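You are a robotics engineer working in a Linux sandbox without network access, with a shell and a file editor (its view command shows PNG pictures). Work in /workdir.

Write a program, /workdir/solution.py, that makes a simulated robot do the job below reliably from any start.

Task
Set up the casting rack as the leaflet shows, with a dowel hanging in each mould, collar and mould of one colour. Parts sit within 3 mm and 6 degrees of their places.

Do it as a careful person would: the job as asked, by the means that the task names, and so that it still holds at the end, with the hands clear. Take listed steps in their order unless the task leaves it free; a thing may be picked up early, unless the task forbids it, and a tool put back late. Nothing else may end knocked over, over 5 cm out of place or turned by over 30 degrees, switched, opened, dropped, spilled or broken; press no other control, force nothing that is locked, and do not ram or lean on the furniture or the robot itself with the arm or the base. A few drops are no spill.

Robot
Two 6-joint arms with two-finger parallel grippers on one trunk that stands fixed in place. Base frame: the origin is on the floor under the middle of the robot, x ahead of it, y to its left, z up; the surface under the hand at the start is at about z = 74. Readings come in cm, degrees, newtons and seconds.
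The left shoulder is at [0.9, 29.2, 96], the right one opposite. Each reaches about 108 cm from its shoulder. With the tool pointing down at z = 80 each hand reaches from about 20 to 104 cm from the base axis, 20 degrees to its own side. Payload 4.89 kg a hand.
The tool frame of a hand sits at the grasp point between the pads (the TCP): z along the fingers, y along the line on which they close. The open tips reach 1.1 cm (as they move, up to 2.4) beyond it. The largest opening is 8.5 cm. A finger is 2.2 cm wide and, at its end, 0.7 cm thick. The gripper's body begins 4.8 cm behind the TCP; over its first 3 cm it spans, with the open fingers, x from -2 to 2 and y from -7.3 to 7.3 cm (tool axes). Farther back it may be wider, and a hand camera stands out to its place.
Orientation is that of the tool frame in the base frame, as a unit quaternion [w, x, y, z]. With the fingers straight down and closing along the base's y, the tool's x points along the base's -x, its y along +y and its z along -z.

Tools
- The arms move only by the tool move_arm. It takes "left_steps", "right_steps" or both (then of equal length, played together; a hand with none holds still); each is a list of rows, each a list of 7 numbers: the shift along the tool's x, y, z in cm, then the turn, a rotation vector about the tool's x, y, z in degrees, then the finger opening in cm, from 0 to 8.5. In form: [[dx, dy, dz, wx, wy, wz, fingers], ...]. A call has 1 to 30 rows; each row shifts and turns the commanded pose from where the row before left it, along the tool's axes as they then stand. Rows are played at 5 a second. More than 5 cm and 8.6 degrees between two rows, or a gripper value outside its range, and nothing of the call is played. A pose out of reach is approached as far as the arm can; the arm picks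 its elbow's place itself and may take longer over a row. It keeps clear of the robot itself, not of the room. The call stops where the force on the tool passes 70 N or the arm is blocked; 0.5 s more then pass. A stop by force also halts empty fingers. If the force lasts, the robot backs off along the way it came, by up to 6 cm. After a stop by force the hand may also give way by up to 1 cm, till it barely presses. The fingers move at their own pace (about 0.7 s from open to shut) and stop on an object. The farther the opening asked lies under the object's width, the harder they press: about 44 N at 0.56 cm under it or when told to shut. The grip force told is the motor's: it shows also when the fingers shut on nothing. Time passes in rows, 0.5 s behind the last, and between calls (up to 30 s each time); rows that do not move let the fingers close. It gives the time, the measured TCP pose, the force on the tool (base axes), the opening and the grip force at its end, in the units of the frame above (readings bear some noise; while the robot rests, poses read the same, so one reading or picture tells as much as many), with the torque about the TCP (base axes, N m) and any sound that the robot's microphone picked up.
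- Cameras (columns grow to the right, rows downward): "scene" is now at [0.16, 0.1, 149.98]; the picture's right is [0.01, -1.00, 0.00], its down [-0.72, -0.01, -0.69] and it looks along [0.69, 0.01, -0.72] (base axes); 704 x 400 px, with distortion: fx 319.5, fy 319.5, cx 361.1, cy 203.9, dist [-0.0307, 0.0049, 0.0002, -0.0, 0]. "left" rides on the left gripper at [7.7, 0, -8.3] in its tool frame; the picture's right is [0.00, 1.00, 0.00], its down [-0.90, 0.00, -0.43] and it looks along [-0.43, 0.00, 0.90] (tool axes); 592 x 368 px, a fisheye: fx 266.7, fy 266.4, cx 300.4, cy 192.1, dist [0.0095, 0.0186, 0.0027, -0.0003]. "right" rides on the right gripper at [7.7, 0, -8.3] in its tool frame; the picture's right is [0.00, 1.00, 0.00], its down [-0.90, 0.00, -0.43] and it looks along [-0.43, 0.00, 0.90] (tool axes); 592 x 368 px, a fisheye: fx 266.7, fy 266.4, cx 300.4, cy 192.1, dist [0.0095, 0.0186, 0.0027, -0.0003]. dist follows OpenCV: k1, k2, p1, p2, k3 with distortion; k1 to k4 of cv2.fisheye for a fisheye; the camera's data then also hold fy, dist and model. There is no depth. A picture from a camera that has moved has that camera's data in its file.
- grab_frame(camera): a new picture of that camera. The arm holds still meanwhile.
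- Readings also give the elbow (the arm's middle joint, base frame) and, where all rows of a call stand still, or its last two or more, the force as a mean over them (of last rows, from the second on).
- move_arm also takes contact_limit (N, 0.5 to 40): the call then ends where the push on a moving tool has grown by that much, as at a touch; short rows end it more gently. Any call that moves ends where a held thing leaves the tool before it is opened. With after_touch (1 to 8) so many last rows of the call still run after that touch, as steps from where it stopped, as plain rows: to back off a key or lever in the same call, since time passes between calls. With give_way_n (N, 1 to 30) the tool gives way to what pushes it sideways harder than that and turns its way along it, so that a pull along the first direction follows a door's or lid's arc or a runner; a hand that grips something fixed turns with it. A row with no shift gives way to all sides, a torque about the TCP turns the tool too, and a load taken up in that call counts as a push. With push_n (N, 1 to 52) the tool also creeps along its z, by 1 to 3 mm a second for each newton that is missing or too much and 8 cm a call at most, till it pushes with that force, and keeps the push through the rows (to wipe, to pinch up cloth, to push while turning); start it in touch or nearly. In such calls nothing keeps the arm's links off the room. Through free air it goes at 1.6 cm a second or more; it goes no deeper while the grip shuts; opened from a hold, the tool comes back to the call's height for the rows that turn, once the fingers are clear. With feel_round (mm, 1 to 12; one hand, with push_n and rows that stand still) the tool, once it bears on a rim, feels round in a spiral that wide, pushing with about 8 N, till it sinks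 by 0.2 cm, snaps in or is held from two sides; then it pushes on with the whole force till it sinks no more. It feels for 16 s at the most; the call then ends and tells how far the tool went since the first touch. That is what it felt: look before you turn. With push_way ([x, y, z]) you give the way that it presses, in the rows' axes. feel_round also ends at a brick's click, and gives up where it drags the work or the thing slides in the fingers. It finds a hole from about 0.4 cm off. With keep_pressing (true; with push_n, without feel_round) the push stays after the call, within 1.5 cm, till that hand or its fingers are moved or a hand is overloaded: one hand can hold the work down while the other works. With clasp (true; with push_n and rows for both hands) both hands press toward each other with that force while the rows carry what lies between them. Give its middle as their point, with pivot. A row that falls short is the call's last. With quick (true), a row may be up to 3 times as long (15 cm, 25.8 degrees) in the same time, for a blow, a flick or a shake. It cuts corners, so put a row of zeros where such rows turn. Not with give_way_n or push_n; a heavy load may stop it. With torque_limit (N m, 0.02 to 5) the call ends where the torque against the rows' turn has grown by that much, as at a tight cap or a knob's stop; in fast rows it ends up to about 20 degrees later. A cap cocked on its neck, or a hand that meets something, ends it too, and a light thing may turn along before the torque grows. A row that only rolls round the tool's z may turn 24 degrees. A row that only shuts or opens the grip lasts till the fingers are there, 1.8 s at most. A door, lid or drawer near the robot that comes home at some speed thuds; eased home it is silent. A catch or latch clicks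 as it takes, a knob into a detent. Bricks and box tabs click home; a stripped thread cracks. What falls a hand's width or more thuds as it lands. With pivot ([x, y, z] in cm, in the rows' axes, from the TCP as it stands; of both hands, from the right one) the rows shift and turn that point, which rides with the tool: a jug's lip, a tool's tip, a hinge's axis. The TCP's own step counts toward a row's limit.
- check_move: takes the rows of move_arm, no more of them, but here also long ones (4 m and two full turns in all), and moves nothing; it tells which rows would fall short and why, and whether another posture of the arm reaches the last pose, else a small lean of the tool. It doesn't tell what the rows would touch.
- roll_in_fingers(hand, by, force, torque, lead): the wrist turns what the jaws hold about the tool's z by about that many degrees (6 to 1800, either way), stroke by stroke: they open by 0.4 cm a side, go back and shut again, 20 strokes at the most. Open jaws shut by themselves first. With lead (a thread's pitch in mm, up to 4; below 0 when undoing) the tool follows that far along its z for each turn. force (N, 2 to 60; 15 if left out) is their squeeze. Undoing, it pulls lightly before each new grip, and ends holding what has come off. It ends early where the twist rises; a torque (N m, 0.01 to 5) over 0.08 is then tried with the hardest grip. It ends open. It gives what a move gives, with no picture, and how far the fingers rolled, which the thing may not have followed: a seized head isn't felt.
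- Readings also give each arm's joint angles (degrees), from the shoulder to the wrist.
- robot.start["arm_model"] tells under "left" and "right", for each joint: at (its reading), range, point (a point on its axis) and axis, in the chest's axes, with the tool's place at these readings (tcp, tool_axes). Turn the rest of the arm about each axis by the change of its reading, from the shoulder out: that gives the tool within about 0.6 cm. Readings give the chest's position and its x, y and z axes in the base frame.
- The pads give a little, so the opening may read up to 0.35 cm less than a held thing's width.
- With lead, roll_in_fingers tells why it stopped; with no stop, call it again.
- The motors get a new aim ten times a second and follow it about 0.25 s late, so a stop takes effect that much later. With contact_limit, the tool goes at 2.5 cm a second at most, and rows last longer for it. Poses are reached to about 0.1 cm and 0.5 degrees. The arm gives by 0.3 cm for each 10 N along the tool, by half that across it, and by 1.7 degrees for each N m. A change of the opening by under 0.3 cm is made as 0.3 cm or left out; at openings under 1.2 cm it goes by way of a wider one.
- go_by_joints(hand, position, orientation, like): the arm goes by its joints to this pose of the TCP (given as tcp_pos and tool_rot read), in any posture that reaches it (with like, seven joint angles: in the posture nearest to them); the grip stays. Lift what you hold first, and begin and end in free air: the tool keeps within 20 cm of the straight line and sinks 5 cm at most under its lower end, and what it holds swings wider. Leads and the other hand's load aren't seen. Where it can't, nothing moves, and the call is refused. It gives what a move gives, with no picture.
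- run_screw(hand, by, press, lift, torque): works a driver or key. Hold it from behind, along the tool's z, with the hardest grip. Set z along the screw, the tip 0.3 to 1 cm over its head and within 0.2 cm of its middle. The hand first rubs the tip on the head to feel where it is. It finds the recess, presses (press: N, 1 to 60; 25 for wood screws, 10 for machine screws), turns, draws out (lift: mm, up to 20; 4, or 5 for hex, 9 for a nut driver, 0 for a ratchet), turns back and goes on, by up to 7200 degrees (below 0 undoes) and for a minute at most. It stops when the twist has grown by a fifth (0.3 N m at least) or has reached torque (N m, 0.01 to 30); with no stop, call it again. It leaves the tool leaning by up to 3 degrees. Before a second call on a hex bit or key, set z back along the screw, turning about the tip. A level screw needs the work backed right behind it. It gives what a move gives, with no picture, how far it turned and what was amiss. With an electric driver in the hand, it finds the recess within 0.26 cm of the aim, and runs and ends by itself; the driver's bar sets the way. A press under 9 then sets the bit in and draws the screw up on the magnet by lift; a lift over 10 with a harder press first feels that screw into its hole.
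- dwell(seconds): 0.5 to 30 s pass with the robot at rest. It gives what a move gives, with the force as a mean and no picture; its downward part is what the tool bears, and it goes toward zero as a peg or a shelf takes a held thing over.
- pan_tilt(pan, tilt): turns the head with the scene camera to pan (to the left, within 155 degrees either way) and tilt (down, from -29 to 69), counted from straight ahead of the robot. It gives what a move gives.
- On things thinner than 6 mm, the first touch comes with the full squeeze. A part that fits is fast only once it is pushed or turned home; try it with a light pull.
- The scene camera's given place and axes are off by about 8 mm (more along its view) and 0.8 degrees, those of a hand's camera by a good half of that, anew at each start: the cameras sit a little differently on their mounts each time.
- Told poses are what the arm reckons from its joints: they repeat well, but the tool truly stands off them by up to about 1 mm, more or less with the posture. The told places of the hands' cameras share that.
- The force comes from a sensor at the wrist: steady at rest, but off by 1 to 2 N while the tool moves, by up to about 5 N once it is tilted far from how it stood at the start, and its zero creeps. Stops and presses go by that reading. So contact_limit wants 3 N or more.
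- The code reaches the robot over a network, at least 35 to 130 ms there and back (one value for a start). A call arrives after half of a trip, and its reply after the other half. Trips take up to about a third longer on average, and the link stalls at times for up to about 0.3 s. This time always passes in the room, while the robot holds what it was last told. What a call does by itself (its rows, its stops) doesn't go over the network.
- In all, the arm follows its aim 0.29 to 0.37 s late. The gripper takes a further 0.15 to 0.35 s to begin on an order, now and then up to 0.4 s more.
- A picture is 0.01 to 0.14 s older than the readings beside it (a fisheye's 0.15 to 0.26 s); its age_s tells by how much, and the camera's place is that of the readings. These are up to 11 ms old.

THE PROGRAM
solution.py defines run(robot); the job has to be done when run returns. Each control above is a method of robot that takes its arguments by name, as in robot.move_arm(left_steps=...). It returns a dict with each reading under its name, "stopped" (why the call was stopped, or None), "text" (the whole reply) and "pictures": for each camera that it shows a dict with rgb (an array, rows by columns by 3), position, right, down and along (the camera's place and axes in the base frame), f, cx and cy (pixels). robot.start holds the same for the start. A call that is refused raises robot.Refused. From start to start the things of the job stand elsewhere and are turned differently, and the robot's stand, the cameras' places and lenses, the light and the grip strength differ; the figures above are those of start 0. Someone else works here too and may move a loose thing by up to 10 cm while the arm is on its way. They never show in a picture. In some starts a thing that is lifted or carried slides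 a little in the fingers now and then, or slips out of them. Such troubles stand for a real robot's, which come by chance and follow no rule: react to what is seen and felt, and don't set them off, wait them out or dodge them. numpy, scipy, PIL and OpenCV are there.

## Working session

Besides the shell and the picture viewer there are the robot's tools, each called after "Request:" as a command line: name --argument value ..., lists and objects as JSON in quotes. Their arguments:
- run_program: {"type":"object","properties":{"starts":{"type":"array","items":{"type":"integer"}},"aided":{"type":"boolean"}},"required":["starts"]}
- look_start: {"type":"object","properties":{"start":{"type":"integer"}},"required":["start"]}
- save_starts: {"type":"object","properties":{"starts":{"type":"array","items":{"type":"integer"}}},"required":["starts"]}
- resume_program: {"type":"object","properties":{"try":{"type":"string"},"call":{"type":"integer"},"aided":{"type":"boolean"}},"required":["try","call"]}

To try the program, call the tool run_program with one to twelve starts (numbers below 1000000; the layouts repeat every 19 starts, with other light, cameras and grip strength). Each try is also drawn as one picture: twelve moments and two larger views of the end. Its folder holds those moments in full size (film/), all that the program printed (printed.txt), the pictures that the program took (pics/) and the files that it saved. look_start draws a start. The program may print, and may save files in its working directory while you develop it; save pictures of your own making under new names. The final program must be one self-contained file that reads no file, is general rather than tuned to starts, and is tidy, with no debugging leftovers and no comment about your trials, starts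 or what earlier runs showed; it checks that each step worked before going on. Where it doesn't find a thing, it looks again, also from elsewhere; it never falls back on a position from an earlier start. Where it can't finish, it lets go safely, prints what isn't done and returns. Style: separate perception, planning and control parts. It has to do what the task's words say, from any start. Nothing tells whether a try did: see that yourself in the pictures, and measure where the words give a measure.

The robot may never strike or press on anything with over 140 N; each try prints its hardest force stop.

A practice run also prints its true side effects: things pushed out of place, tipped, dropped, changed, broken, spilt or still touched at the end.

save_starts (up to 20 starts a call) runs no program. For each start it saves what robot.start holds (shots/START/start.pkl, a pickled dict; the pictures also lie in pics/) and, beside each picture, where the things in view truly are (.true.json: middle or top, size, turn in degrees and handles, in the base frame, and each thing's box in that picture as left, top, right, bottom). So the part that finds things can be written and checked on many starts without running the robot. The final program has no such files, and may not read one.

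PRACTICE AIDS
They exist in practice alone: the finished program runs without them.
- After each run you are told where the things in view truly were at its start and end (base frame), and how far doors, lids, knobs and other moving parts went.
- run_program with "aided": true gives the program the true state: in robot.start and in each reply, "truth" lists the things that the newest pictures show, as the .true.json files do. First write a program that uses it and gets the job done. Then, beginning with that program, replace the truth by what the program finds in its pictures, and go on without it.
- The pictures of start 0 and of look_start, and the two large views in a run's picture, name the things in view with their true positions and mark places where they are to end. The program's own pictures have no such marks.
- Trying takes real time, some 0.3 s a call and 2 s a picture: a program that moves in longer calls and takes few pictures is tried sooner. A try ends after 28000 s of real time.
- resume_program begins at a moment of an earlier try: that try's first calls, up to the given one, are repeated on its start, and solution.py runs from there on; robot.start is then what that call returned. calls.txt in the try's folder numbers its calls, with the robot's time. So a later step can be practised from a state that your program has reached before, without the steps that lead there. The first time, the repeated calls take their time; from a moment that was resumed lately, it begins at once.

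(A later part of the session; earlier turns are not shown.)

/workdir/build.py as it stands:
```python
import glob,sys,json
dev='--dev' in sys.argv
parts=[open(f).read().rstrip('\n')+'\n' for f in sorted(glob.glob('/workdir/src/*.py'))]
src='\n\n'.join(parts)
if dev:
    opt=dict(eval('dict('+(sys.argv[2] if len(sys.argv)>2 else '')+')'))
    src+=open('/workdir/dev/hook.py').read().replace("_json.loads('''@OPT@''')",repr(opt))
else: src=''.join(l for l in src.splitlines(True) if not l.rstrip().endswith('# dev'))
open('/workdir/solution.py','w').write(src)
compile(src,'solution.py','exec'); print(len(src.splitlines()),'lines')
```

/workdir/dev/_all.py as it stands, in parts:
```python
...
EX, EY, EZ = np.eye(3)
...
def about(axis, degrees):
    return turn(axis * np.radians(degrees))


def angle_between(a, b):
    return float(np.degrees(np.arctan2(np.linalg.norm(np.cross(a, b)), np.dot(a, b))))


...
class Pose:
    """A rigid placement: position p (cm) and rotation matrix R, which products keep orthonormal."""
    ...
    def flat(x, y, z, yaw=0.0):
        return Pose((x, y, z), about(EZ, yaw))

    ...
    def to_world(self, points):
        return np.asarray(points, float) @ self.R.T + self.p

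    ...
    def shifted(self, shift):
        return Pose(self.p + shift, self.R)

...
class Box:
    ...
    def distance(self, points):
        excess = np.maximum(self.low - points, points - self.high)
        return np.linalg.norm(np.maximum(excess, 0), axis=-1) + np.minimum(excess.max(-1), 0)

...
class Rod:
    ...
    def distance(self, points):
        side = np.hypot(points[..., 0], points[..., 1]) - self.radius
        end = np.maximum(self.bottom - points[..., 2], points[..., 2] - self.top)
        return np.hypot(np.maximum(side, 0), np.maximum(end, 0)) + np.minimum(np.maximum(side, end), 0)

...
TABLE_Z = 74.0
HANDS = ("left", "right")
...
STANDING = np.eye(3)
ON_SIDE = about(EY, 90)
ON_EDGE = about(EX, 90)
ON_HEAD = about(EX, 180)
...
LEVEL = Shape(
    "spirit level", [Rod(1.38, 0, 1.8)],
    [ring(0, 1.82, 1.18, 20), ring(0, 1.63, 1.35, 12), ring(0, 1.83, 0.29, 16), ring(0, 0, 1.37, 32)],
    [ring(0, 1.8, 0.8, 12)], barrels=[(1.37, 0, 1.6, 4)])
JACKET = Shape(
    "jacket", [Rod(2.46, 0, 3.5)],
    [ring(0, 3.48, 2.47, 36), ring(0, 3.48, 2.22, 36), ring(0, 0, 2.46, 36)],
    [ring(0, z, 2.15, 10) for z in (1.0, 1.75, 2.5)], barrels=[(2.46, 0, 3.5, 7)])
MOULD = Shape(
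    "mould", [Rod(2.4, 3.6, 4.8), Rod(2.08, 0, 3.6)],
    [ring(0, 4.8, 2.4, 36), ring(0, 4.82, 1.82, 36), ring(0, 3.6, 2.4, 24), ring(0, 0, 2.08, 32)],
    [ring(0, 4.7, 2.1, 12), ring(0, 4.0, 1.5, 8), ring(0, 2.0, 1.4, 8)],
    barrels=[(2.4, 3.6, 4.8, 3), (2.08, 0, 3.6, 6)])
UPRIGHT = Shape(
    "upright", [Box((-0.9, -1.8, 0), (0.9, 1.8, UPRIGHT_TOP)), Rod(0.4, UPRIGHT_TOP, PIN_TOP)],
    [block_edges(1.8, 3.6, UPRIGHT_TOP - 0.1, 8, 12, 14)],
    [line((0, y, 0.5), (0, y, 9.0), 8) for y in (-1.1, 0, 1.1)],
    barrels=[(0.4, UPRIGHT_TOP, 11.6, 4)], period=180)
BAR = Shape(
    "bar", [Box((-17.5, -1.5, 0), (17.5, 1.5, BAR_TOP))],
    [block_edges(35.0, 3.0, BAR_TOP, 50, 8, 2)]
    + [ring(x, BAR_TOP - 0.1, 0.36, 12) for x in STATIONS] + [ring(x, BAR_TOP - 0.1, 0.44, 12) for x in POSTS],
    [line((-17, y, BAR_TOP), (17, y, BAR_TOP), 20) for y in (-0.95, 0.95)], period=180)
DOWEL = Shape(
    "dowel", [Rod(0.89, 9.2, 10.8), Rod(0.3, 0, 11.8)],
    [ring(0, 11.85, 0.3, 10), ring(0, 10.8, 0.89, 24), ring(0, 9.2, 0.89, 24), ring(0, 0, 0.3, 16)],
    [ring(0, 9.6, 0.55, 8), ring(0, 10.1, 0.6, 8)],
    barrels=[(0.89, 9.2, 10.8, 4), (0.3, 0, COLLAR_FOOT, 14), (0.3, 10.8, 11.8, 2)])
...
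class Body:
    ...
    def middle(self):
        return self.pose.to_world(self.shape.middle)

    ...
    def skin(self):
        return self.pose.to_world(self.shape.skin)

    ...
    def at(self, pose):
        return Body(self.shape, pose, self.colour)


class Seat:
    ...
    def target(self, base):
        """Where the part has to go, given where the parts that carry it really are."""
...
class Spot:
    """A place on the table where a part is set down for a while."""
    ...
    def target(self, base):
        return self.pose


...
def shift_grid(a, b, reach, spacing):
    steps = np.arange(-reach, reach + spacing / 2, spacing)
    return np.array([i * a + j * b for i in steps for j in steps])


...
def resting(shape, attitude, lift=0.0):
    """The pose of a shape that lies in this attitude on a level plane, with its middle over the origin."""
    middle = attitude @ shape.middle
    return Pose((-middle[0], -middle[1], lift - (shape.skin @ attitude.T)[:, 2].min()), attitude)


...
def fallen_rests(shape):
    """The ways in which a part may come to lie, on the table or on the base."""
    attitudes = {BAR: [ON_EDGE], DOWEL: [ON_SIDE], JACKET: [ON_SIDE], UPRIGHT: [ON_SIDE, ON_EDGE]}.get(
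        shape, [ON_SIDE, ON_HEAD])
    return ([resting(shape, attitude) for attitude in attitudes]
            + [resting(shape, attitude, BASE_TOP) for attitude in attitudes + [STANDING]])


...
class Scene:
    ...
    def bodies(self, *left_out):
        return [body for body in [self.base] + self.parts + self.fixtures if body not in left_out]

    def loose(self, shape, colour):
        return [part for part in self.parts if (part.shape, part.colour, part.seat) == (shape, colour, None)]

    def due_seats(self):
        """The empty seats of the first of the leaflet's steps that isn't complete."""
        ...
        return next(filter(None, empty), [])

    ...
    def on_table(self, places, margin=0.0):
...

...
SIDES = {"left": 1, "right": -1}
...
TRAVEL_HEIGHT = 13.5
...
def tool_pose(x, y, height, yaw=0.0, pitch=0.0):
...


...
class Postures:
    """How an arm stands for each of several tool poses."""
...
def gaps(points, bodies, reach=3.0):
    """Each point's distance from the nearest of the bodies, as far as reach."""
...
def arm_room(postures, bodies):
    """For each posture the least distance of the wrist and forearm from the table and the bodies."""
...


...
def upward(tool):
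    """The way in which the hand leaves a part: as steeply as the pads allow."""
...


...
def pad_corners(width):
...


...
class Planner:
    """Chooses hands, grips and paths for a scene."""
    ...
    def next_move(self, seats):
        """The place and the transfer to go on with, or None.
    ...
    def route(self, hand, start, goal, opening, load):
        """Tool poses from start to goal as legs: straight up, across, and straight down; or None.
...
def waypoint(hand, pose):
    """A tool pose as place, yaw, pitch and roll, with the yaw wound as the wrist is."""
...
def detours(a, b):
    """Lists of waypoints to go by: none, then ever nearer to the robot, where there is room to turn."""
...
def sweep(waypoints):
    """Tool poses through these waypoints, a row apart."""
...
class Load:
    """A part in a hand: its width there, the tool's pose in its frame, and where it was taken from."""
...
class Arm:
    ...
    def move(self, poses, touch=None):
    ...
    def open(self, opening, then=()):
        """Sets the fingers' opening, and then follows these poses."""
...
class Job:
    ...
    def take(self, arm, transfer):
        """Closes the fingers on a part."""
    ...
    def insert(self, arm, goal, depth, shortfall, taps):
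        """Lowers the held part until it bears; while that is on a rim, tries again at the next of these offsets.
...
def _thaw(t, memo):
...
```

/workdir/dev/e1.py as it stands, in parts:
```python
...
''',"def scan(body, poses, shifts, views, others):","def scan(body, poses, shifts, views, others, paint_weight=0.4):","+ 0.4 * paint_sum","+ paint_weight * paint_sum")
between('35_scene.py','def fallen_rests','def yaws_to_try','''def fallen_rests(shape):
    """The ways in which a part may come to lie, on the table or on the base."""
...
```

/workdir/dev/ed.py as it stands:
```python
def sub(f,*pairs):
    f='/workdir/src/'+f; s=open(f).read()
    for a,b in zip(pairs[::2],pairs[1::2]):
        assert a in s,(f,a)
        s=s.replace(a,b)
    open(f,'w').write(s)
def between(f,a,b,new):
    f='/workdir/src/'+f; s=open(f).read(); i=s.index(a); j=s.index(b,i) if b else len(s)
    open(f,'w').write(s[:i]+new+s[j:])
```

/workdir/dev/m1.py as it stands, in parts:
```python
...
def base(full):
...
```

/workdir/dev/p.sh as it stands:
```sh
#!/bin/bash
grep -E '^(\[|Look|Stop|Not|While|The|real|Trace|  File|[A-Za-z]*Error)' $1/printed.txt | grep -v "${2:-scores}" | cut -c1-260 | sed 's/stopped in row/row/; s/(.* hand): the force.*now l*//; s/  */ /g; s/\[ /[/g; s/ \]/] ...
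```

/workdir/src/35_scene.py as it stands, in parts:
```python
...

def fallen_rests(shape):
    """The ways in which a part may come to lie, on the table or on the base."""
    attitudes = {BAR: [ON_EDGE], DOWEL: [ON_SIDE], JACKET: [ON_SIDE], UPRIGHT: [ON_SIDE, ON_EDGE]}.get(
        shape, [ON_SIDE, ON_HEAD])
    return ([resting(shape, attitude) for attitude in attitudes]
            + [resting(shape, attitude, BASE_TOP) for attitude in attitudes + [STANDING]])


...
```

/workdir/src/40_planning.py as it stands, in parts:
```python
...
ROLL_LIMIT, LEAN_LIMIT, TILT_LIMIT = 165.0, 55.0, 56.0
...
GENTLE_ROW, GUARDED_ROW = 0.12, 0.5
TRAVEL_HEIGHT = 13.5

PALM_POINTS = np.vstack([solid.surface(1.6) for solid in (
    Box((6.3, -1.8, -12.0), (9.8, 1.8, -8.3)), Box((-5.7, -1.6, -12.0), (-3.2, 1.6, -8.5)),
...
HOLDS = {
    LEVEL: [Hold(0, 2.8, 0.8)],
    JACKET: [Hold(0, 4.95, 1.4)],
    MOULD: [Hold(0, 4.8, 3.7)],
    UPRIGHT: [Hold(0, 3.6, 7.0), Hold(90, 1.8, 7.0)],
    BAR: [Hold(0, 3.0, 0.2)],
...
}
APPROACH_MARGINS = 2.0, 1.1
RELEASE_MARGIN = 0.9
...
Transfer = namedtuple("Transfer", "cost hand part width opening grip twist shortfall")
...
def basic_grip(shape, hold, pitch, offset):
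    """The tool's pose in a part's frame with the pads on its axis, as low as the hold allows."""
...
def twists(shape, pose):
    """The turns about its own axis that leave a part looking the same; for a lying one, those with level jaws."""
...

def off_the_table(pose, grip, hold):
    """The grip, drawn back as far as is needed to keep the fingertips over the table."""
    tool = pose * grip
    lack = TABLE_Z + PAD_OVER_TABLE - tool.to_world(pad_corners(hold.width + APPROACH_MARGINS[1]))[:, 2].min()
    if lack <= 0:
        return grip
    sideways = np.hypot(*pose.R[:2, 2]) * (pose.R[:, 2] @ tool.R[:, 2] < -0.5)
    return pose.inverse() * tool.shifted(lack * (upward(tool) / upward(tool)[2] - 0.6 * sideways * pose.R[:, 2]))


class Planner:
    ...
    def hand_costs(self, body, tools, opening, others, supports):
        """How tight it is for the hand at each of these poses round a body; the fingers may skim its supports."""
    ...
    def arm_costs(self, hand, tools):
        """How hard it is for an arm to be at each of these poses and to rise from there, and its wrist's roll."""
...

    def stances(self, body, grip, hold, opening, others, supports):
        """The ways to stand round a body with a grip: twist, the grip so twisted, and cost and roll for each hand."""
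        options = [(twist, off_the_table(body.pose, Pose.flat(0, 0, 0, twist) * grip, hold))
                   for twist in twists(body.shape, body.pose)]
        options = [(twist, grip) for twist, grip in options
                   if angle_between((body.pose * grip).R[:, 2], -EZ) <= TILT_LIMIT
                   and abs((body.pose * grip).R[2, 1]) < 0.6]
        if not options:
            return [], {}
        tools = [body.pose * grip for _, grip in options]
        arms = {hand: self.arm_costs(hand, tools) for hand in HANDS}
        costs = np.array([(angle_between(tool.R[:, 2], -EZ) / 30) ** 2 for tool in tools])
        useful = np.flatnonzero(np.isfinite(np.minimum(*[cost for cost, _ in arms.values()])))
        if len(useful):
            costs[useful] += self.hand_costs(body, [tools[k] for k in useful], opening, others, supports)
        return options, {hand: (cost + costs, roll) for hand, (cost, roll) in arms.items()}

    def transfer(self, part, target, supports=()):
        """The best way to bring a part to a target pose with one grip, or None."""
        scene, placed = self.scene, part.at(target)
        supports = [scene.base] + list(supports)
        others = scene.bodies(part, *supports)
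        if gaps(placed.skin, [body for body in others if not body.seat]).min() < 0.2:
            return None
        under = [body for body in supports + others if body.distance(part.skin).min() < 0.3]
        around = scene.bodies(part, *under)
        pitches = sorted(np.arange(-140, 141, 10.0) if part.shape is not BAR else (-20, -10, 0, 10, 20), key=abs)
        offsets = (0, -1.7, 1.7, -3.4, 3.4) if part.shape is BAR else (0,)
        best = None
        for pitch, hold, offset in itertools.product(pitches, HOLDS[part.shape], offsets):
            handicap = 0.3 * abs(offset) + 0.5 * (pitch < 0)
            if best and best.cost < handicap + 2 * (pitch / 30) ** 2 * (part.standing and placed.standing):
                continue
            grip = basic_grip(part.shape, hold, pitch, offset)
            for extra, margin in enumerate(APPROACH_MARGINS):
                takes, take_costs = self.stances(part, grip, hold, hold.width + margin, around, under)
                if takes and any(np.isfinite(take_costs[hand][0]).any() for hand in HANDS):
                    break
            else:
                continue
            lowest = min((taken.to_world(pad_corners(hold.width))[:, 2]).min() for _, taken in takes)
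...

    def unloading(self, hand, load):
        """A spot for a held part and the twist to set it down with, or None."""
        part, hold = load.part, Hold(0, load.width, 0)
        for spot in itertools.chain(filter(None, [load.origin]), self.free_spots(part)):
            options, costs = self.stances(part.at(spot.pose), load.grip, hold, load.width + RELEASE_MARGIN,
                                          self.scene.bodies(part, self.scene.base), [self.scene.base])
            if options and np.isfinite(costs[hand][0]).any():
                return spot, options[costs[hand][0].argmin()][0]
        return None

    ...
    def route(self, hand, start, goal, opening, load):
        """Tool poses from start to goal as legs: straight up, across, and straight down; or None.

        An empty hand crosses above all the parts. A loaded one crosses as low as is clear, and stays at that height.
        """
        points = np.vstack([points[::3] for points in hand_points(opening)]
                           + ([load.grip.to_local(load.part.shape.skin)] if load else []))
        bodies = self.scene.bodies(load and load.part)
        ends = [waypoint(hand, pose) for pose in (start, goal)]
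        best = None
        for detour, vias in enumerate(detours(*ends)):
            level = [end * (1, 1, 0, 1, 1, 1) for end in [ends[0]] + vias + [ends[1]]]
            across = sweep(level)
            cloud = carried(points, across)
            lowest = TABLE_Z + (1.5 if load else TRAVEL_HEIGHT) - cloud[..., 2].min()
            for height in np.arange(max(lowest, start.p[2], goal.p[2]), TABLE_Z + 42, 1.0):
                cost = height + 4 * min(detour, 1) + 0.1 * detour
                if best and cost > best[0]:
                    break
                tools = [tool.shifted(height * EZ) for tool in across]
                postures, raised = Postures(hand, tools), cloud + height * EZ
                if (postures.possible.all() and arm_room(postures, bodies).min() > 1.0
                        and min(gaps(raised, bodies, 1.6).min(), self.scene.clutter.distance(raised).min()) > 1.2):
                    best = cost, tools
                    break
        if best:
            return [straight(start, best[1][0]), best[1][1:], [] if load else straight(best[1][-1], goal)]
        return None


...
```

View /workdir/v/a.png

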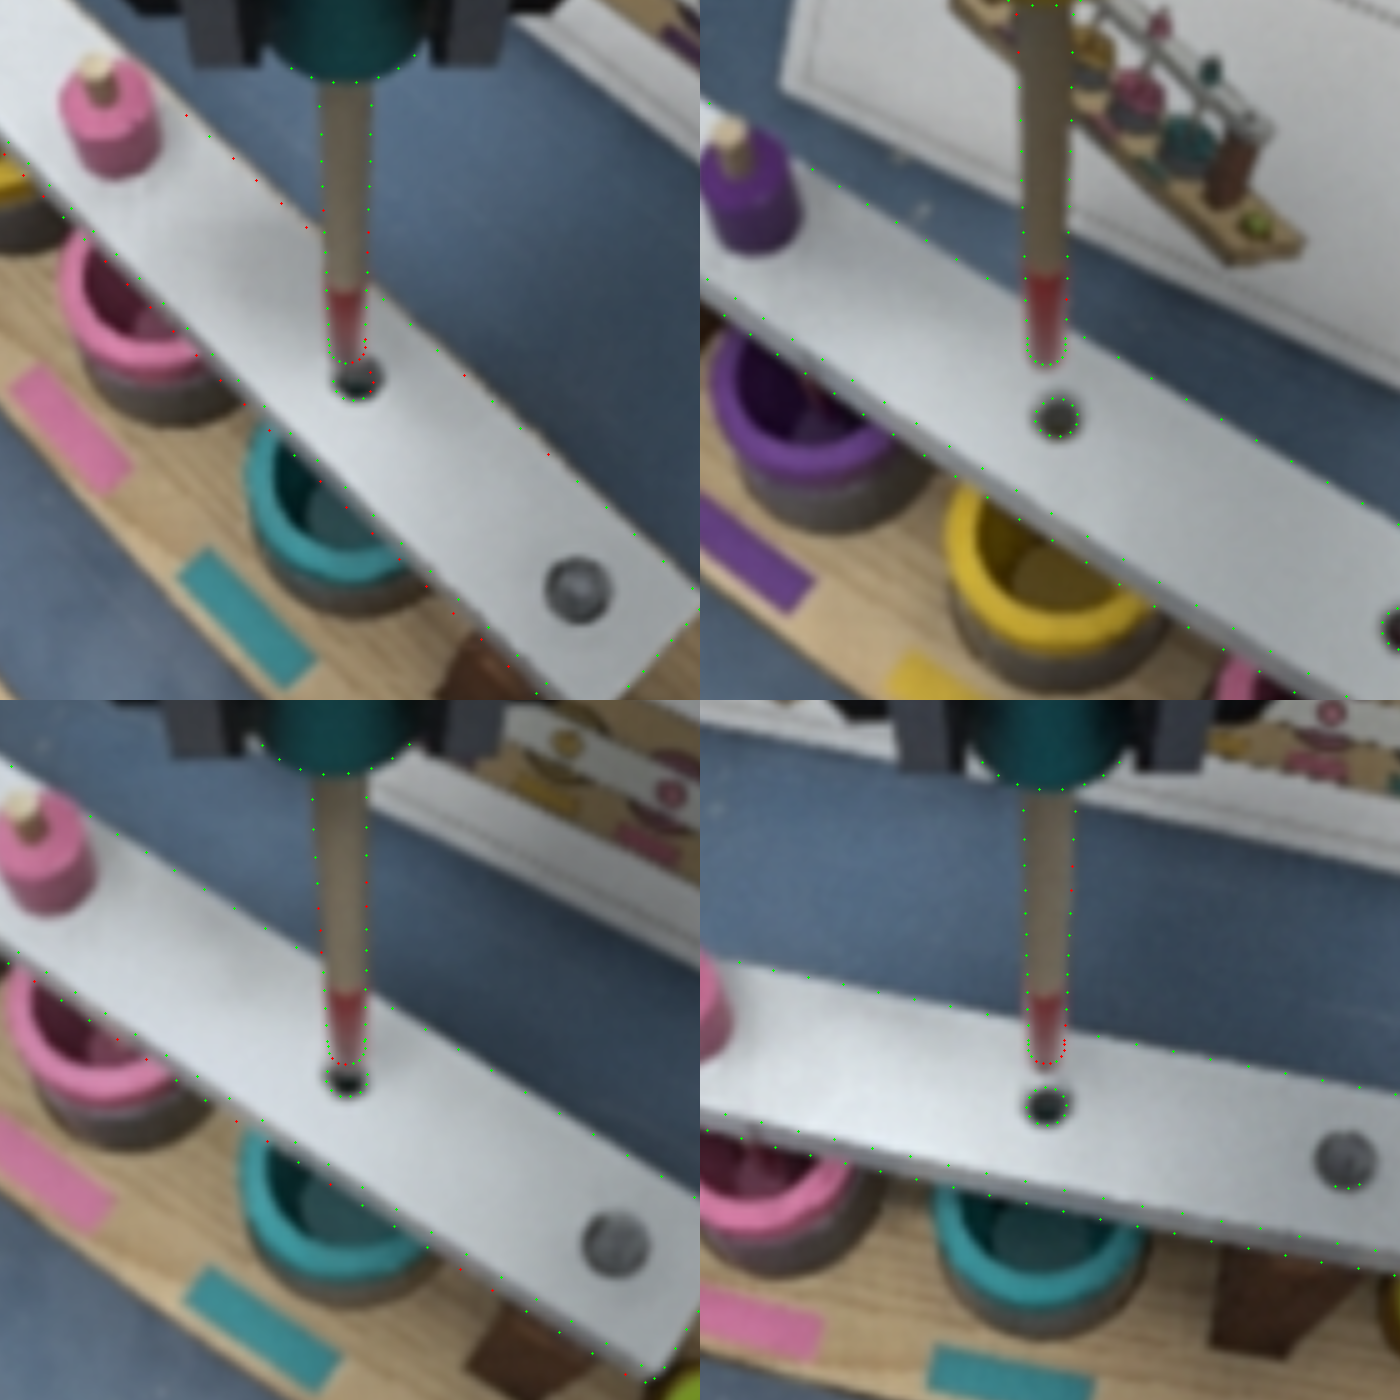

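```bash
cd /workdir; ls runs/012_start23/state*; cat > dev/t7.py <<'E'
# planner on fallen parts: usage RUN seed
from lib import *
import lib,gzip,re
def states(d): return sorted(int(re.findall(r'state(\d+)',f)[0]) for f in glob.glob(d+'/state*.gz'))
def load(d,n): return lib._thaw(pickle.load(gzip.open(f'{d}/state{n}.gz')),{})[0]
def simulate(sc,part):
    pl=Planner(sc); out=[]
    for step in range(4):
        seats=[s for s in sc.due_seats() if (s.shape,s.colour)==(part.shape,part.colour)][:1]
        m=pl.next_move(seats)
        if not m: return out+['NONE']
        place,t=m; p=t.part
        tool=p.pose*t.grip
        tips = tool.to_world(pad_corners(t.width))[:, 2].min(); over = p.skin[:, 2].max() + 1.5 - tips
        hover = tool.shifted(max(TABLE_Z + TRAVEL_HEIGHT - tips, over) * upward(tool))
        tag=f"{'' if p is part else '('+str(p)+')'}{t.hand[0]}{t.cost:.0f}/{angle_between(tool.R[:,2],-EZ):.0f}"
        if not pl.route(t.hand,tool_pose(52,48*SIDES[t.hand],30),hover,t.opening,None): return out+[tag,'NOROUTE-take']
        ld=Load(p,t.width,t.grip); target=place.target(sc.base)*Pose.flat(0,0,0,t.twist)
        drawn=tool.shifted((3.6 if p.shape is DOWEL and p.standing else 1.0)*upward(tool))
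        h2=(target*t.grip).shifted((place.depth+3)*EZ)
        tag+=f">{angle_between(h2.R[:,2],-EZ):.0f}{'S' if isinstance(place,Seat) else 'tilt%.0f'%target.tilt}"+(f' short{t.shortfall:.1f}' if t.shortfall>.05 else '')
        if not pl.route(t.hand,drawn,h2,t.width,ld): return out+[tag,'NOROUTE-put']
        out.append(tag); p.pose=target
        if isinstance(place,Seat): return out
    return out+['LOOP']
if __name__=='__main__':
    d=sys.argv[1]; rng=np.random.default_rng(int(sys.argv[2])); only=sys.argv[3:] 
    for n in states(d):
        sc=load(d,n); seat=sc.due_seats()[0]
        if only and not any(o in seat.shape.name for o in only): continue
        parts=sc.loose(seat.shape,seat.colour)
        if not parts: continue
        part=parts[0]
        for other in parts[1:]: other.colour='x'
        rests=[r for r in fallen_rests(part.shape) if r.to_world(part.shape.skin)[:,2].min()<1]+([resting(BAR,STANDING)] if part.shape is BAR else [])
        for _ in range(200):
            rest=rests[rng.integers(len(rests))]
            a=rng.random(); c=a*part.middle+(1-a)*(sc.base.pose*seat.place).p+rng.normal(0,5,3)
            pose=Pose.flat(c[0],c[1],TABLE_Z,rng.random()*360 if part.shape is not BAR else 90+rng.normal(0,20))*rest; b=part.at(pose)
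            if gaps(b.skin,sc.bodies(part)).min()>0.1 and sc.on_table(b.skin).all() and sc.clutter.distance(b.skin).min()>0: break
        part.pose=pose; t=time.time()
        r=simulate(sc,part)
        print(n,part,b.middle[:2].round(),'tilt',round(pose.tilt),'gap %.1f'%gaps(b.skin,[x for x in sc.bodies(part)],9).min(),r,'%.0fs'%(time.time()-t),flush=True)
E
nproc; (python3 dev/t7.py runs/012_start23 1 > /tmp/a1 2>&1 &  python3 dev/t7.py runs/011_start1 2 > /tmp/a2 2>&1 & python3 dev/t7.py runs/012_start21 3 > /tmp/a3 2>&1; wait); cat /tmp/a1 /tmp/a2 /tmp/a3
```

```text
runs/012_start23/state101.gz
runs/012_start23/state111.gz
runs/012_start23/state123.gz
runs/012_start23/state134.gz
runs/012_start23/state144.gz
runs/012_start23/state156.gz
runs/012_start23/state169.gz
runs/012_start23/state181.gz
runs/012_start23/state192.gz
runs/012_start23/state26.gz
runs/012_start23/state36.gz
runs/012_start23/state47.gz
runs/012_start23/state58.gz
runs/012_start23/state69.gz
runs/012_start23/state79.gz
runs/012_start23/state89.gz
2
26 spirit level [77.  2.] tilt 90 gap 1.0 ['r4/20>20tilt90', 'r8/40>50S'] 1s
36 jacket [61. 43.] tilt 90 gap 1.0 ['NONE'] 5s
47 jacket [57. 35.] tilt 90 gap 1.0 ['l2/10>10tilt90', 'l6/40>50S'] 1s
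58 jacket [69. 36.] tilt 90 gap 0.0 ['l6/40>50S'] 0s
69 jacket [58. 43.] tilt 90 gap 7.0 ['l5/50>40S'] 0s
79 purple mould [ 54. -12.] tilt 90 gap 2.0 ['r5/50>40S'] 0s
89 yellow mould [ 84. -18.] tilt 180 gap 5.0 ['r10/40>50tilt90', 'r0/0>0tilt90', 'r0/0>0tilt90', 'r0/0>0tilt90', 'LOOP'] 3s
101 pink mould [ 62. -16.] tilt 180 gap 6.0 ['l6/50>40tilt90', 'r0/0>0tilt90', 'r0/0>0tilt90', 'r0/0>0tilt90', 'LOOP'] 3s
111 teal mould [ 83. -24.] tilt 180 gap 7.0 ['r7/40>50tilt90', 'r0/0>0tilt90', 'r0/0>0tilt90', 'r0/0>0tilt90', 'LOOP'] 3s
/workdir/dev/_all.py:1296: RuntimeWarning: divide by zero encountered in divide
  return pose.inverse() * tool.shifted(lack * (upward(tool) / upward(tool)[2] - 0.6 * sideways * pose.R[:, 2]))
/workdir/dev/_all.py:1296: RuntimeWarning: invalid value encountered in divide
  return pose.inverse() * tool.shifted(lack * (upward(tool) / upward(tool)[2] - 0.6 * sideways * pose.R[:, 2]))
/workdir/dev/_all.py:62: RuntimeWarning: invalid value encountered in matmul
  return Pose(self.R @ other.p + self.p, 1.5 * R - 0.5 * R @ R.T @ R)
123 upright [72. 30.] tilt 90 gap 0.0 ['NONE'] 8s
134 upright [54. 34.] tilt 90 gap 4.0 ['NONE'] 4s
144 bar [53.  6.] tilt 0 gap 2.0 ['r0/0>0S'] 0s
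156 purple dowel [ 81. -25.] tilt 90 gap 5.0 ['r1/0>0tilt90', 'r0/0>0tilt90', 'r0/0>0tilt90', 'r0/0>0tilt90', 'LOOP'] 1s
169 yellow dowel [ 67. -11.] tilt 90 gap 2.0 ['NONE'] 3s
181 pink dowel [72. -9.] tilt 90 gap 1.0 ['r0/0>0tilt90', 'r8/40>50S short0.3'] 0s
192 teal dowel [74. -8.] tilt 90 gap 1.0 ['l12/40>50S short0.3'] 0s
26 spirit level [ 76. -23.] tilt 180 gap 1.0 ['NONE'] 5s
39 jacket [60. 15.] tilt 90 gap 1.0 ['r2/0>0tilt90', 'r8/40>50S'] 1s
50 jacket [60. 30.] tilt 90 gap 4.0 ['l6/40>50S'] 0s
61 jacket [63. 34.] tilt 90 gap 1.0 ['l5/50>40S'] 0s
72 jacket [70. 34.] tilt 90 gap 5.0 ['l6/40>50S'] 0s
82 purple mould [ 82. -22.] tilt 90 gap 4.0 ['r0/10>10tilt90', 'r0/0>0tilt90', 'r0/0>0tilt90', 'r0/0>0tilt90', 'LOOP'] 3s
93 yellow mould [ 69. -20.] tilt 90 gap 2.0 ['r9/50>40S'] 0s
104 pink mould [61. -3.] tilt 90 gap 0.0 ['NONE'] 5s
116 teal mould [ 68. -19.] tilt 180 gap 2.0 ['r5/50>40tilt90', 'r5/40>50S'] 1s
/workdir/dev/_all.py:1296: RuntimeWarning: divide by zero encountered in divide
  return pose.inverse() * tool.shifted(lack * (upward(tool) / upward(tool)[2] - 0.6 * sideways * pose.R[:, 2]))
/workdir/dev/_all.py:1296: RuntimeWarning: invalid value encountered in divide
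  return pose.inverse() * tool.shifted(lack * (upward(tool) / upward(tool)[2] - 0.6 * sideways * pose.R[:, 2]))
/workdir/dev/_all.py:62: RuntimeWarning: invalid value encountered in matmul
  return Pose(self.R @ other.p + self.p, 1.5 * R - 0.5 * R @ R.T @ R)
126 upright [79. 38.] tilt 90 gap 6.0 ['l11/40>50S'] 0s
139 upright [81. 27.] tilt 90 gap 0.0 ['NONE'] 6s
149 bar [67. -0.] tilt 0 gap 1.0 ['NONE'] 2s
159 purple dowel [86. -2.] tilt 90 gap 1.0 ['NONE'] 5s
172 yellow dowel [88. -8.] tilt 90 gap 0.0 ['NONE'] 3s
184 pink dowel [87. -5.] tilt 90 gap 1.0 ['NONE'] 3s
195 teal dowel [ 80. -23.] tilt 90 gap 7.0 ['r0/0>0tilt90', 'r0/0>0tilt90', 'r0/0>0tilt90', 'r0/0>0tilt90', 'LOOP'] 1s
26 spirit level [56. -9.] tilt 90 gap 0.0 ['r4/0>0tilt90', 'r8/40>50S'] 1s
38 jacket [61. 36.] tilt 90 gap 0.0 ['l2/10>10tilt90', 'l0/0>0tilt90', 'r0/0>0tilt90', 'r0/0>0tilt90', 'LOOP'] 4s
49 jacket [58. 38.] tilt 90 gap 0.0 ['l5/40>50S'] 0s
59 jacket [54. 47.] tilt 90 gap 0.0 ['l0/0>0tilt90', 'r0/0>0tilt90', 'r0/0>0tilt90', 'r0/0>0tilt90', 'LOOP'] 3s
69 jacket [60. 52.] tilt 90 gap 9.0 ['l6/40>50S'] 0s
81 jacket [52. 34.] tilt 90 gap 3.0 ['r8/40>50S'] 0s
93 purple mould [ 56. -15.] tilt 90 gap 0.0 ['r5/40>50S'] 0s
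103 yellow mould [ 72. -15.] tilt 90 gap 4.0 ['l1/10>10tilt90', 'r0/0>0tilt90', 'r0/0>0tilt90', 'r0/0>0tilt90', 'LOOP'] 4s
114 pink mould [ 57. -15.] tilt 90 gap 5.0 ['r5/40>50S'] 0s
124 teal mould [76.  0.] tilt 90 gap 1.0 ['l5/20>20tilt90', 'r0/0>0tilt90', 'r0/0>0tilt90', 'r0/0>0tilt90', 'LOOP'] 3s
/workdir/dev/_all.py:1296: RuntimeWarning: divide by zero encountered in divide
  return pose.inverse() * tool.shifted(lack * (upward(tool) / upward(tool)[2] - 0.6 * sideways * pose.R[:, 2]))
/workdir/dev/_all.py:1296: RuntimeWarning: invalid value encountered in divide
  return pose.inverse() * tool.shifted(lack * (upward(tool) / upward(tool)[2] - 0.6 * sideways * pose.R[:, 2]))
/workdir/dev/_all.py:62: RuntimeWarning: invalid value encountered in matmul
  return Pose(self.R @ other.p + self.p, 1.5 * R - 0.5 * R @ R.T @ R)
136 upright [72. 35.] tilt 90 gap 1.0 ['l11/40>50S'] 0s
148 upright [62. 40.] tilt 90 gap 1.0 ['l1/0>0tilt90', 'r8/40>50S short0.3'] 3s
158 bar [54.  9.] tilt 0 gap 0.0 ['r1/0>0S'] 0s
171 purple dowel [76. -5.] tilt 90 gap 3.0 ['r2/0>0tilt90', 'r0/0>0tilt90', 'r0/0>0tilt90', 'r0/0>0tilt90', 'LOOP'] 2s
183 yellow dowel [73.  6.] tilt 90 gap 2.0 ['NONE'] 5s
196 pink dowel [ 88. -22.] tilt 90 gap 6.0 ['r7/10>10tilt90', 'r0/0>0tilt90', 'r0/0>0tilt90', 'r0/0>0tilt90', 'LOOP'] 2s
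208 teal dowel [ 76. -11.] tilt 90 gap 1.0 ['r6/30>30tilt90', 'r5/40>50S short0.3'] 1s
230 jacket [75. 24.] tilt 90 gap 2.0 ['NONE'] 0s
```

```bash
cd /workdir; dev/p.sh runs/009_start0 | head -40; python3 - <<'E'
import pickle,numpy as np
s,calls=pickle.load(open('/workdir/runs/009_start0/calls.pkl','rb'))
for i,(n,k,r) in enumerate(calls):
    if n=='move_arm' and r['stopped'] and 'left the tool' in r['stopped']:
        h='left' if 'left_steps' in k else 'right'
        print(i+1,r['stopped'][:100],len(k[h+'_steps']),calls[i-1][2].get(h+'_tcp_pos'),r[h+'_tcp_pos'],r['t'],calls[i-1][2].get('t'),r[h+'_grip_width']); print(r['text'][-300:])
print([(j['range']) for j in s['arm_model']['left']['joints']] if 'joints' in s['arm_model']['left'] else s['arm_model']['left'])
E
```

```text
[26] survey [75.8 -8.78 74.] -88.81 ['purple', 'yellow', 'pink', 'teal'] []
[26] upright False right 0.8 1.8 [75. 15. 84. 13. 10. -0.] 0.0
[28] seen [0.08 -0.09 0.] e0.86 p0.94 n83
[30] seen [0.04 -0.04 0.] e0.93 p0.98 n82
[31] grip 1.8 1.8 [0.3 -0.2 0.]
[33] held [-0.02 0.02 -0.03 0. 0.09 0.67] e0.94 p0.98 n58
[33] rack [0.05 -0.04 0.] 0.01 e0.99 p0.99 n303
[33] error [0.1 0.09 0.07]
[34] stop right row 14 [0.1 0.2 -0.3] [0.05 0.05 1.56]
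[34] lowered 1.16 [0.1 0.2 -0.3]
[35] stop right t: 109.6
[36] lowered -0.17 [2.8 5.3 11.8]
[38] rack [-0.23 -0.45 0.] -1.11 e0.98 p0.96 n320
[38] verify [-0. -0.02 0.] e0.94 p0.93 n69
[39] upright False left 0.1 1.8 [83. 16. 83. -9. -0. 0.] 0.0
[41] seen [0. 0.05 0.] e0.94 p0.98 n86
[43] seen [0.02 0.02 0.] e0.94 p0.94 n81
[44] grip 1.8 1.8 [-0.1 0.3 0.5]
[45] stop left row 7 (left hand): the held thing left the tool; the commanded pose is now the measured one [0.2 0. 0.] [7.55 7.01 0.02]
Looking again: the upright slipped out of the fingers.
[52] find [('upright', array([82.3, 15.7, 80.]), 0)] []
[52] upright False left 0.1 1.8 [82. 16. 83. -2. -0. 0.] 0.0
[54] seen [-0.02 0.06 0.] e0.89 p0.98 n87
[56] seen [0.03 0.01 0.] e0.91 p0.94 n82
[57] grip 1.8 1.8 [0.2 0.3 0.7]
[59] held [-0. 0.02 -0.01 0.08 0.19 -0.33] e0.92 p0.98 n58
[59] rack [-0.05 0.08 0.] 0.06 e0.98 p0.99 n271
[59] error [0.11 0.08 0.1]
[60] stop left row 21 [0. -0.1 1.] [0.07 -0.06 0.38]
[60] lowered -0.02 [0. -0.1 1.]
[62] rack [0.01 0. 0.] -0.02 e0.99 p0.99 n286
[62] verify [0.03 0.03 0.] e0.86 p0.89 n73
[63] bar False right 0.3 3.0 [65. -4. 78. 90. 0. 1.] 0.0
[65] seen [0.01 -0.04 0.] e0.98 p0.99 n157
[67] seen [0.02 -0.03 0.] e0.96 p0.98 n82
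[69] grip 3.0 3.0 [-0.3 0.5 3.5]
[71] held [-0.02 0. -0.02 -0.06 -0.12 0.1] e0.95 p0.98 n72
[71] rack [-0. -0. 0.] -0.06 e0.95 p0.96 n60
[71] support None None
[71] support None None
45 stopped in row 7 (left hand): the held thing left the tool; the commanded pose is now the measured o 12 [83.46, 15.97, 83.4] [83.22, 15.75, 87.57] 136.3 134.5 1.12
eft joints allow a turn about the tool's z of: [170.0, -170.0]
chest position: [0.01, -0.01, 96.0]
chest axes: [[1.0, 0.0, 0.0], [0.0, 1.0, 0.0001], [0.0, -0.0001, 1.0]]
head pan, tilt: [0.7, 46.2]
stopped in row 7 (left hand): the held thing left the tool; the commanded pose is now the measured one
{'at': [21.85, 20.7, 0.0, 83.14, 103.85, 89.99, 21.9], 'range': [[-170.0, 170.0], [-95.0, 112.0], [0.0, 0.0], [2.0, 164.0], [-66.0, 273.0], [-170.0, 170.0], [-175.0, 175.0]], 'point': [[6.0, 42.0, 0.0], [0.86, 29.19, 0.0], [0.86, 29.19, 0.0], [19.68, 35.76, 39.76], [55.01, 21.59, 30.38], [50.28, 9.8, 30.38], [59.56, 6.08, 20.38]], 'axis': [[0.0, 0.0, -1.0], [0.3722, 0.9281, 0.0], [0.0, 0.0, 0.0], [0.3722, 0.9281, 0.0], [-0.3722, -0.9281, 0.0], [0.9281, -0.3722, 0.0002], [-0.0001, 0.0003, 1.0]], 'slides': [False, False, False, False, False, False, False], 'tcp': [59.57, 6.07, 6.18], 'tool_axes': [[-1.0, -0.0008, -0.0001], [-0.0008, 1.0, -0.0003], [0.0001, -0.0003, -1.0]]}
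```

```bash
cd /workdir; python3 - <<'E'
import sys; sys.path.insert(0,'dev')
from ed import *
between('40_planning.py','    def stances(self','    def unloading(self','''    def stances(self, body, grip, hold, opening, others, supports):
        """The ways to stand round a body with a grip: twist, the grip so twisted, and cost and roll for each hand."""
        options = [(twist, off_the_table(body.pose, twisted, hold))
                   for twist, twisted in grips_from_above(body.shape, body.pose, grip)]
        if not options:
            return [], {}
        tools = [body.pose * grip for _, grip in options]
        arms = {hand: self.arm_costs(hand, tools) for hand in HANDS}
        costs = np.array([(angle_between(tool.R[:, 2], -EZ) / 30) ** 2 for tool in tools])
        useful = np.flatnonzero(np.isfinite(np.minimum(*[cost for cost, _ in arms.values()])))
        if len(useful):
            costs[useful] += self.hand_costs(body, [tools[k] for k in useful], opening, others, supports)
        return options, {hand: (cost + costs, roll) for hand, (cost, roll) in arms.items()}

    def transfer(self, part, start, target, supports=()):
        """The best way to bring a part from a start pose to a target pose with one grip, or None."""
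        scene, shape, lying, placed = self.scene, part.shape, part.at(start), part.at(target)
        supports = [scene.base] + list(supports)
        others = scene.bodies(part, *supports)
        if gaps(placed.skin, [body for body in others if not body.seat]).min() < 0.2:
            return None
        under = [body for body in supports + others if body.distance(lying.skin).min() < 0.3]
        around = scene.bodies(part, *under)
        pitches = sorted(np.arange(-140, 141, 10.0) if shape is not BAR else (-20, -10, 0, 10, 20), key=abs)
        offsets = (0, -1.7, 1.7, -3.4, 3.4) if shape is BAR else (0,)
        best = None
        for pitch, hold, offset in itertools.product(pitches, HOLDS[shape], offsets):
            handicap = 0.3 * abs(offset) + 0.5 * (pitch < 0)
            grip = basic_grip(shape, hold, pitch, offset)
            if (best and best.cost < handicap + 2 * (pitch / 30) ** 2 * (lying.standing and placed.standing)
                    or not grips_from_above(shape, target, grip)):
                continue
            for extra, margin in enumerate(APPROACH_MARGINS):
                takes, take_costs = self.stances(lying, grip, hold, hold.width + margin, around, under)
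                if takes and any(np.isfinite(take_costs[hand][0]).any() for hand in HANDS):
                    break
            else:
                continue
            lowest = min((taken.to_world(pad_corners(hold.width))[:, 2]).min() for _, taken in takes)
            shortfall = max(0.0, hold.floor - lowest) * placed.standing
            raised = placed.at(target.shifted(shortfall * EZ))
            puts, put_costs = self.stances(raised, grip, hold, hold.width + RELEASE_MARGIN, others, supports)
            for hand in HANDS if puts else ():
                (take, take_roll), (put, put_roll) = take_costs[hand], put_costs[hand]
                costs = take[:, None] + put + np.abs(take_roll[:, None] - put_roll) / 180 + handicap + 2 * extra
                i, j = np.unravel_index(costs.argmin(), costs.shape)
                if costs[i, j] < (best.cost if best else np.inf):
                    best = Transfer(costs[i, j], hand, part, hold.width, hold.width + margin, takes[i][1],
                                    puts[j][0] - takes[i][0], shortfall)
        return best

    def seating(self, part, start, seat):
        return self.transfer(part, start, seat.target(self.scene.base), [support.part for support in seat.supports])

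    def next_move(self, seats):
        """The place and the transfer to go on with, or None.

        A part goes straight to its seat if it can. Else what lies in the way is moved aside, or else the part itself
        is set down anew for a better grip. Nothing is fetched from under the bar or the dowels.
        """
        scene, wanted = self.scene, {}
        if seats[0].shape not in (LEVEL, DOWEL) and any(part.seat for part in scene.parts if part.shape in (BAR, DOWEL)):
            return None
        for seat in seats[::-1] if seats[0].shape in (JACKET, UPRIGHT) else seats:
            if all(support.part for support in seat.supports):
                parts = scene.loose(seat.shape, seat.colour)
                transfers = list(filter(None, [self.seating(part, part.pose, seat) for part in parts]))
                if transfers:
                    return seat, min(transfers, key=lambda transfer: transfer.cost)
                wanted.update(dict.fromkeys(parts, seat))
        places = np.vstack([(scene.base.pose * seat.place).to_world(seat.shape.skin) for seat in seats])
        strays = [part for part in scene.parts if not part.seat and part.distance(places).min() < 3.0]
        moves = (self.set_down(part, wanted.get(part)) for part in dict.fromkeys(strays + list(wanted)))
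        return next(filter(None, moves), None) if wanted else None

    def set_down(self, part, seat):
        """A spot for a part and the transfer to it, or None. Spots from which it can go on to the seat come first."""
        moves = []
        for spot in self.free_spots(part):
            transfer = self.transfer(part, part.pose, spot.pose)
            if transfer:
                onward = seat and self.seating(part, spot.pose, seat)
                moves.append((transfer.cost + (onward.cost if onward else 100), spot, transfer))
        return min(moves, key=lambda move: move[0])[1:] if moves else None

    def free_spots(self, part):
        """Places on the table where a part has room, on either side of the robot: standing, then lying."""
        scene, shape = self.scene, part.shape
        cells = shift_grid(EX, EY, 40, 2) + scene.table[0].p
        cells = cells[scene.on_table(cells, 5.0)]
        attitudes = [(STANDING, np.arange(0, 180, 45) if shape.period else [0])] * (shape is not DOWEL)
        attitudes += [(attitude, np.arange(0, 360, 45)) for attitude in lying_attitudes(shape) if shape is not BAR]
        for attitude, yaws in attitudes:
            for yaw, side in itertools.product(yaws, SIDES.values()):
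                rest = Pose(R=about(EZ, yaw)) * resting(shape, attitude)
                points = cells[:, None] + rest.to_world(shape.skin[::len(shape.skin) // 24])
                room = np.minimum(gaps(points, scene.bodies(part), 9.0), scene.clutter.distance(points)).min(1)
                worth = room - 0.1 * np.linalg.norm(cells - EASY_REACH * (1, side, 1), axis=1)
                fits = (room > 1.0) & scene.on_table(points, 5.0).all(1) & (side * cells[:, 1] > -5)
                if fits.any():
                    yield Spot(rest.shifted(cells[np.where(fits, worth, -np.inf).argmax()]))

''')
sub('40_planning.py','''def off_the_table(pose''','''def grips_from_above(shape, pose, grip):
    """Each twist that brings a grip to a part from above with fairly level jaws, and the grip so twisted."""
    options = [(twist, Pose.flat(0, 0, 0, twist) * grip) for twist in twists(shape, pose)]
    return [(twist, twisted) for twist, twisted in options
            if angle_between(pose.R @ twisted.R[:, 2], -EZ) <= TILT_LIMIT and abs(pose.R[2] @ twisted.R[:, 1]) < 0.6]


def off_the_table(pose''','TRAVEL_HEIGHT = 13.5\n','TRAVEL_HEIGHT = 13.5\nEASY_REACH = np.array([62.0, 20.0, TABLE_Z])\n',
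'APPROACH_MARGINS = 2.0, 1.1','APPROACH_MARGINS = 2.0, 1.1, 0.6')
sub('35_scene.py','''    attitudes = {BAR: [ON_EDGE], DOWEL: [ON_SIDE], JACKET: [ON_SIDE], UPRIGHT: [ON_SIDE, ON_EDGE]}.get(
        shape, [ON_SIDE, ON_HEAD])
''','''    attitudes = lying_attitudes(shape) + [ON_HEAD] * (shape in (LEVEL, MOULD))
''','''def fallen_rests(shape):''','''def lying_attitudes(shape):
    return {BAR: [ON_EDGE], UPRIGHT: [ON_SIDE, ON_EDGE]}.get(shape, [ON_SIDE])


def fallen_rests(shape):''')
E
cat > /tmp/t7.sh <<'E'
cd /workdir; (python3 dev/t7.py runs/012_start23 1 > /tmp/a1 2>&1 &  (python3 dev/t7.py runs/011_start1 2 > /tmp/a2 2>&1); wait;  python3 dev/t7.py runs/012_start21 3 > /tmp/a3 2>&1; wait); cat /tmp/a1 /tmp/a2 /tmp/a3 | tr -d "'"
E
time bash /tmp/t7.sh
```

```text
26 spirit level [77.  2.] tilt 90 gap 1.0 [l3/20>20tilt90, r6/50>40S] 5s
36 jacket [61. 43.] tilt 90 gap 1.0 [NONE] 5s
47 jacket [57. 35.] tilt 90 gap 1.0 [l2/10>10tilt90, l6/40>50S] 5s
58 jacket [69. 36.] tilt 90 gap 0.0 [l6/40>50S] 0s
69 jacket [58. 43.] tilt 90 gap 7.0 [l5/50>40S] 0s
79 purple mould [ 54. -12.] tilt 90 gap 2.0 [r5/50>40S] 0s
89 yellow mould [ 84. -18.] tilt 180 gap 5.0 [r10/40>50tilt90, r5/40>50S] 3s
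101 pink mould [ 62. -16.] tilt 180 gap 6.0 [l5/50>40tilt90, l5/50>40S] 4s
111 teal mould [ 83. -24.] tilt 180 gap 7.0 [r8/40>50tilt90, r5/50>40S] 3s
123 upright [72. 30.] tilt 90 gap 0.0 [NONE] 7s
134 upright [54. 34.] tilt 90 gap 4.0 [l12/40>50S] 0s
144 bar [53.  6.] tilt 0 gap 2.0 [r0/0>0S] 0s
156 purple dowel [ 81. -25.] tilt 90 gap 5.0 [r1/0>0tilt90, r5/40>50S short0.3] 5s
169 yellow dowel [ 67. -11.] tilt 90 gap 2.0 [l12/40>50S short0.3] 0s
181 pink dowel [72. -9.] tilt 90 gap 1.0 [l0/0, NOROUTE-take] 5s
192 teal dowel [74. -8.] tilt 90 gap 1.0 [l12/40>50S short0.3] 0s
26 spirit level [ 76. -23.] tilt 180 gap 1.0 [NONE] 4s
39 jacket [60. 15.] tilt 90 gap 1.0 [r2/0>0tilt90, r5/40>50S] 6s
50 jacket [60. 30.] tilt 90 gap 4.0 [l6/40>50S] 0s
61 jacket [63. 34.] tilt 90 gap 1.0 [l5/50>40S] 0s
72 jacket [70. 34.] tilt 90 gap 5.0 [l6/40>50S] 0s
82 purple mould [ 82. -22.] tilt 90 gap 4.0 [r0/10>10tilt90, r5/40>50S] 4s
93 yellow mould [ 69. -20.] tilt 90 gap 2.0 [r9/50>40S] 0s
104 pink mould [61. -3.] tilt 90 gap 0.0 [NONE] 5s
116 teal mould [ 68. -19.] tilt 180 gap 2.0 [r5/50>40tilt90, r5/40>50S] 5s
126 upright [79. 38.] tilt 90 gap 6.0 [l11/40>50S] 0s
139 upright [81. 27.] tilt 90 gap 0.0 [NONE] 6s
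149 bar [67. -0.] tilt 0 gap 1.0 [NONE] 2s
159 purple dowel [86. -2.] tilt 90 gap 1.0 [NONE] 5s
172 yellow dowel [88. -8.] tilt 90 gap 0.0 [NONE] 5s
184 pink dowel [87. -5.] tilt 90 gap 1.0 [NONE] 4s
195 teal dowel [ 80. -23.] tilt 90 gap 7.0 [r0/0>0tilt90, r5/40, NOROUTE-take] 4s
26 spirit level [56. -9.] tilt 90 gap 0.0 [l4/0>0tilt90, l5/40>50S] 8s
38 jacket [61. 36.] tilt 90 gap 0.0 [l2/10>10tilt90, l5/40>50S] 6s
49 jacket [58. 38.] tilt 90 gap 0.0 [l5/40>50S] 0s
59 jacket [54. 47.] tilt 90 gap 0.0 [l0/0>0tilt90, l5/50>40S] 6s
69 jacket [60. 52.] tilt 90 gap 9.0 [l6/40>50S] 0s
81 jacket [52. 34.] tilt 90 gap 3.0 [r8/40>50S] 0s
93 purple mould [ 56. -15.] tilt 90 gap 0.0 [r5/40>50S] 0s
103 yellow mould [ 72. -15.] tilt 90 gap 4.0 [l1/10>10tilt90, l5/50>40S] 6s
114 pink mould [ 57. -15.] tilt 90 gap 5.0 [r5/40>50S] 0s
124 teal mould [76.  0.] tilt 90 gap 1.0 [l4/20>20tilt90, l5/40>50S] 7s
136 upright [72. 35.] tilt 90 gap 1.0 [l11/40>50S] 0s
148 upright [62. 40.] tilt 90 gap 1.0 [l0/0>0tilt90, l6/40>50S short0.3] 7s
158 bar [54.  9.] tilt 0 gap 0.0 [r1/0>0S] 0s
171 purple dowel [76. -5.] tilt 90 gap 3.0 [r2/0>0tilt90, r5/40>50S short0.3] 6s
183 yellow dowel [73.  6.] tilt 90 gap 2.0 [NONE] 6s
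196 pink dowel [ 88. -22.] tilt 90 gap 6.0 [r7/10>10tilt90, r5/40>50S short0.3] 4s
208 teal dowel [ 76. -11.] tilt 90 gap 1.0 [r6/30>30tilt90, r5/40>50S short0.3] 6s
230 jacket [75. 24.] tilt 90 gap 2.0 [NONE] 0s
real	1m55.251s
user	2m28.139s
sys	0m0.468s
```

```bash
cd /workdir; python3 - <<'E'
import sys; sys.path.insert(0,'dev')
from ed import *
sub('40_planning.py','''            for height in np.arange(max(lowest, start.p[2], goal.p[2]), TABLE_Z + 42, 1.0):
                cost = height + 4 * min(detour, 1) + 0.1 * detour
''','''            usual = max(lowest, start.p[2], goal.p[2])
            lower = [] if load else np.arange(usual - 2, max(lowest, goal.p[2]) - 0.1, -2.0)
            for height in np.r_[usual, lower, usual + 1:TABLE_Z + 42]:
                cost = max(height, usual) + 4 * min(detour, 1) + 0.1 * detour
''')
E
python3 dev/t7.py runs/012_start23 1 | grep -a dowel & python3 dev/t7.py runs/011_start1 2 | tail -2; wait; python3 build.py --dev
```

```text
156 purple dowel [ 81. -25.] tilt 90 gap 5.0 ['r1/0>0tilt90', 'r5/40>50S short0.3'] 5s
169 yellow dowel [ 67. -11.] tilt 90 gap 2.0 ['l12/40>50S short0.3'] 0s
181 pink dowel [72. -9.] tilt 90 gap 1.0 ['l0/0>0tilt90', 'l5/40>50S short0.3'] 5s
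192 teal dowel [74. -8.] tilt 90 gap 1.0 ['l12/40>50S short0.3'] 0s
184 pink dowel [87. -5.] tilt 90 gap 1.0 ['NONE'] 4s
195 teal dowel [ 80. -23.] tilt 90 gap 7.0 ['r0/0>0tilt90', 'r5/40>50S short0.3', 'NOROUTE-put'] 4s
2082 lines
```

```bash
cd /workdir; cat > dev/t8.py <<'E'
from t7 import *
r0=Planner.route
def route(self,hand,start,goal,opening,load):
    r=r0(self,hand,start,goal,opening,load)
    if not r:
        ends=[waypoint(hand,p) for p in (start,goal)]; print(hand,np.round(ends))
        for vias in detours(*ends):
            level = [end * (1, 1, 0, 1, 1, 1) for end in [ends[0]] + vias + [ends[1]]]
            h=max(start.p[2],goal.p[2]); P=Postures(hand,[t.shifted(h*EZ) for t in sweep(level)])
            print(''.join('.' if p else 'X' for p in P.possible),P.slack.min().round(1),np.abs(P.roll).max().round(),arm_room(P,self.scene.bodies(load.part)).min().round(1))
    return r
Planner.route=route
sc=load('runs/011_start1',195); part=sc.loose(DOWEL,'teal')[0]
for yaw in (0,90,180,270):
    part.pose=Pose.flat(80,-23,74,yaw)*resting(DOWEL,ON_SIDE); print(simulate(sc,part))
E
python3 dev/t8.py
```

```text
right [[ 73. -26.  78.  -0. -40.  -0.]
 [ 74.  -3. 101.  15.  50.  -0.]]
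X................ 0.4 5.0 5.7
X................ 0.4 6.0 5.7
X..................... 0.4 6.0 5.7
X................ 0.4 7.0 5.7
X.......................... 0.4 9.0 5.7
X................ 0.4 8.0 5.7
X.............................. 0.4 11.0 5.7
['r0/0>0tilt90', 'r5/40>50S short0.3', 'NOROUTE-put']
['r0/0>0tilt90', 'r5/40>50S short0.3']
['r6/40>50S short0.3']
['r5/40>50S short0.3']
```

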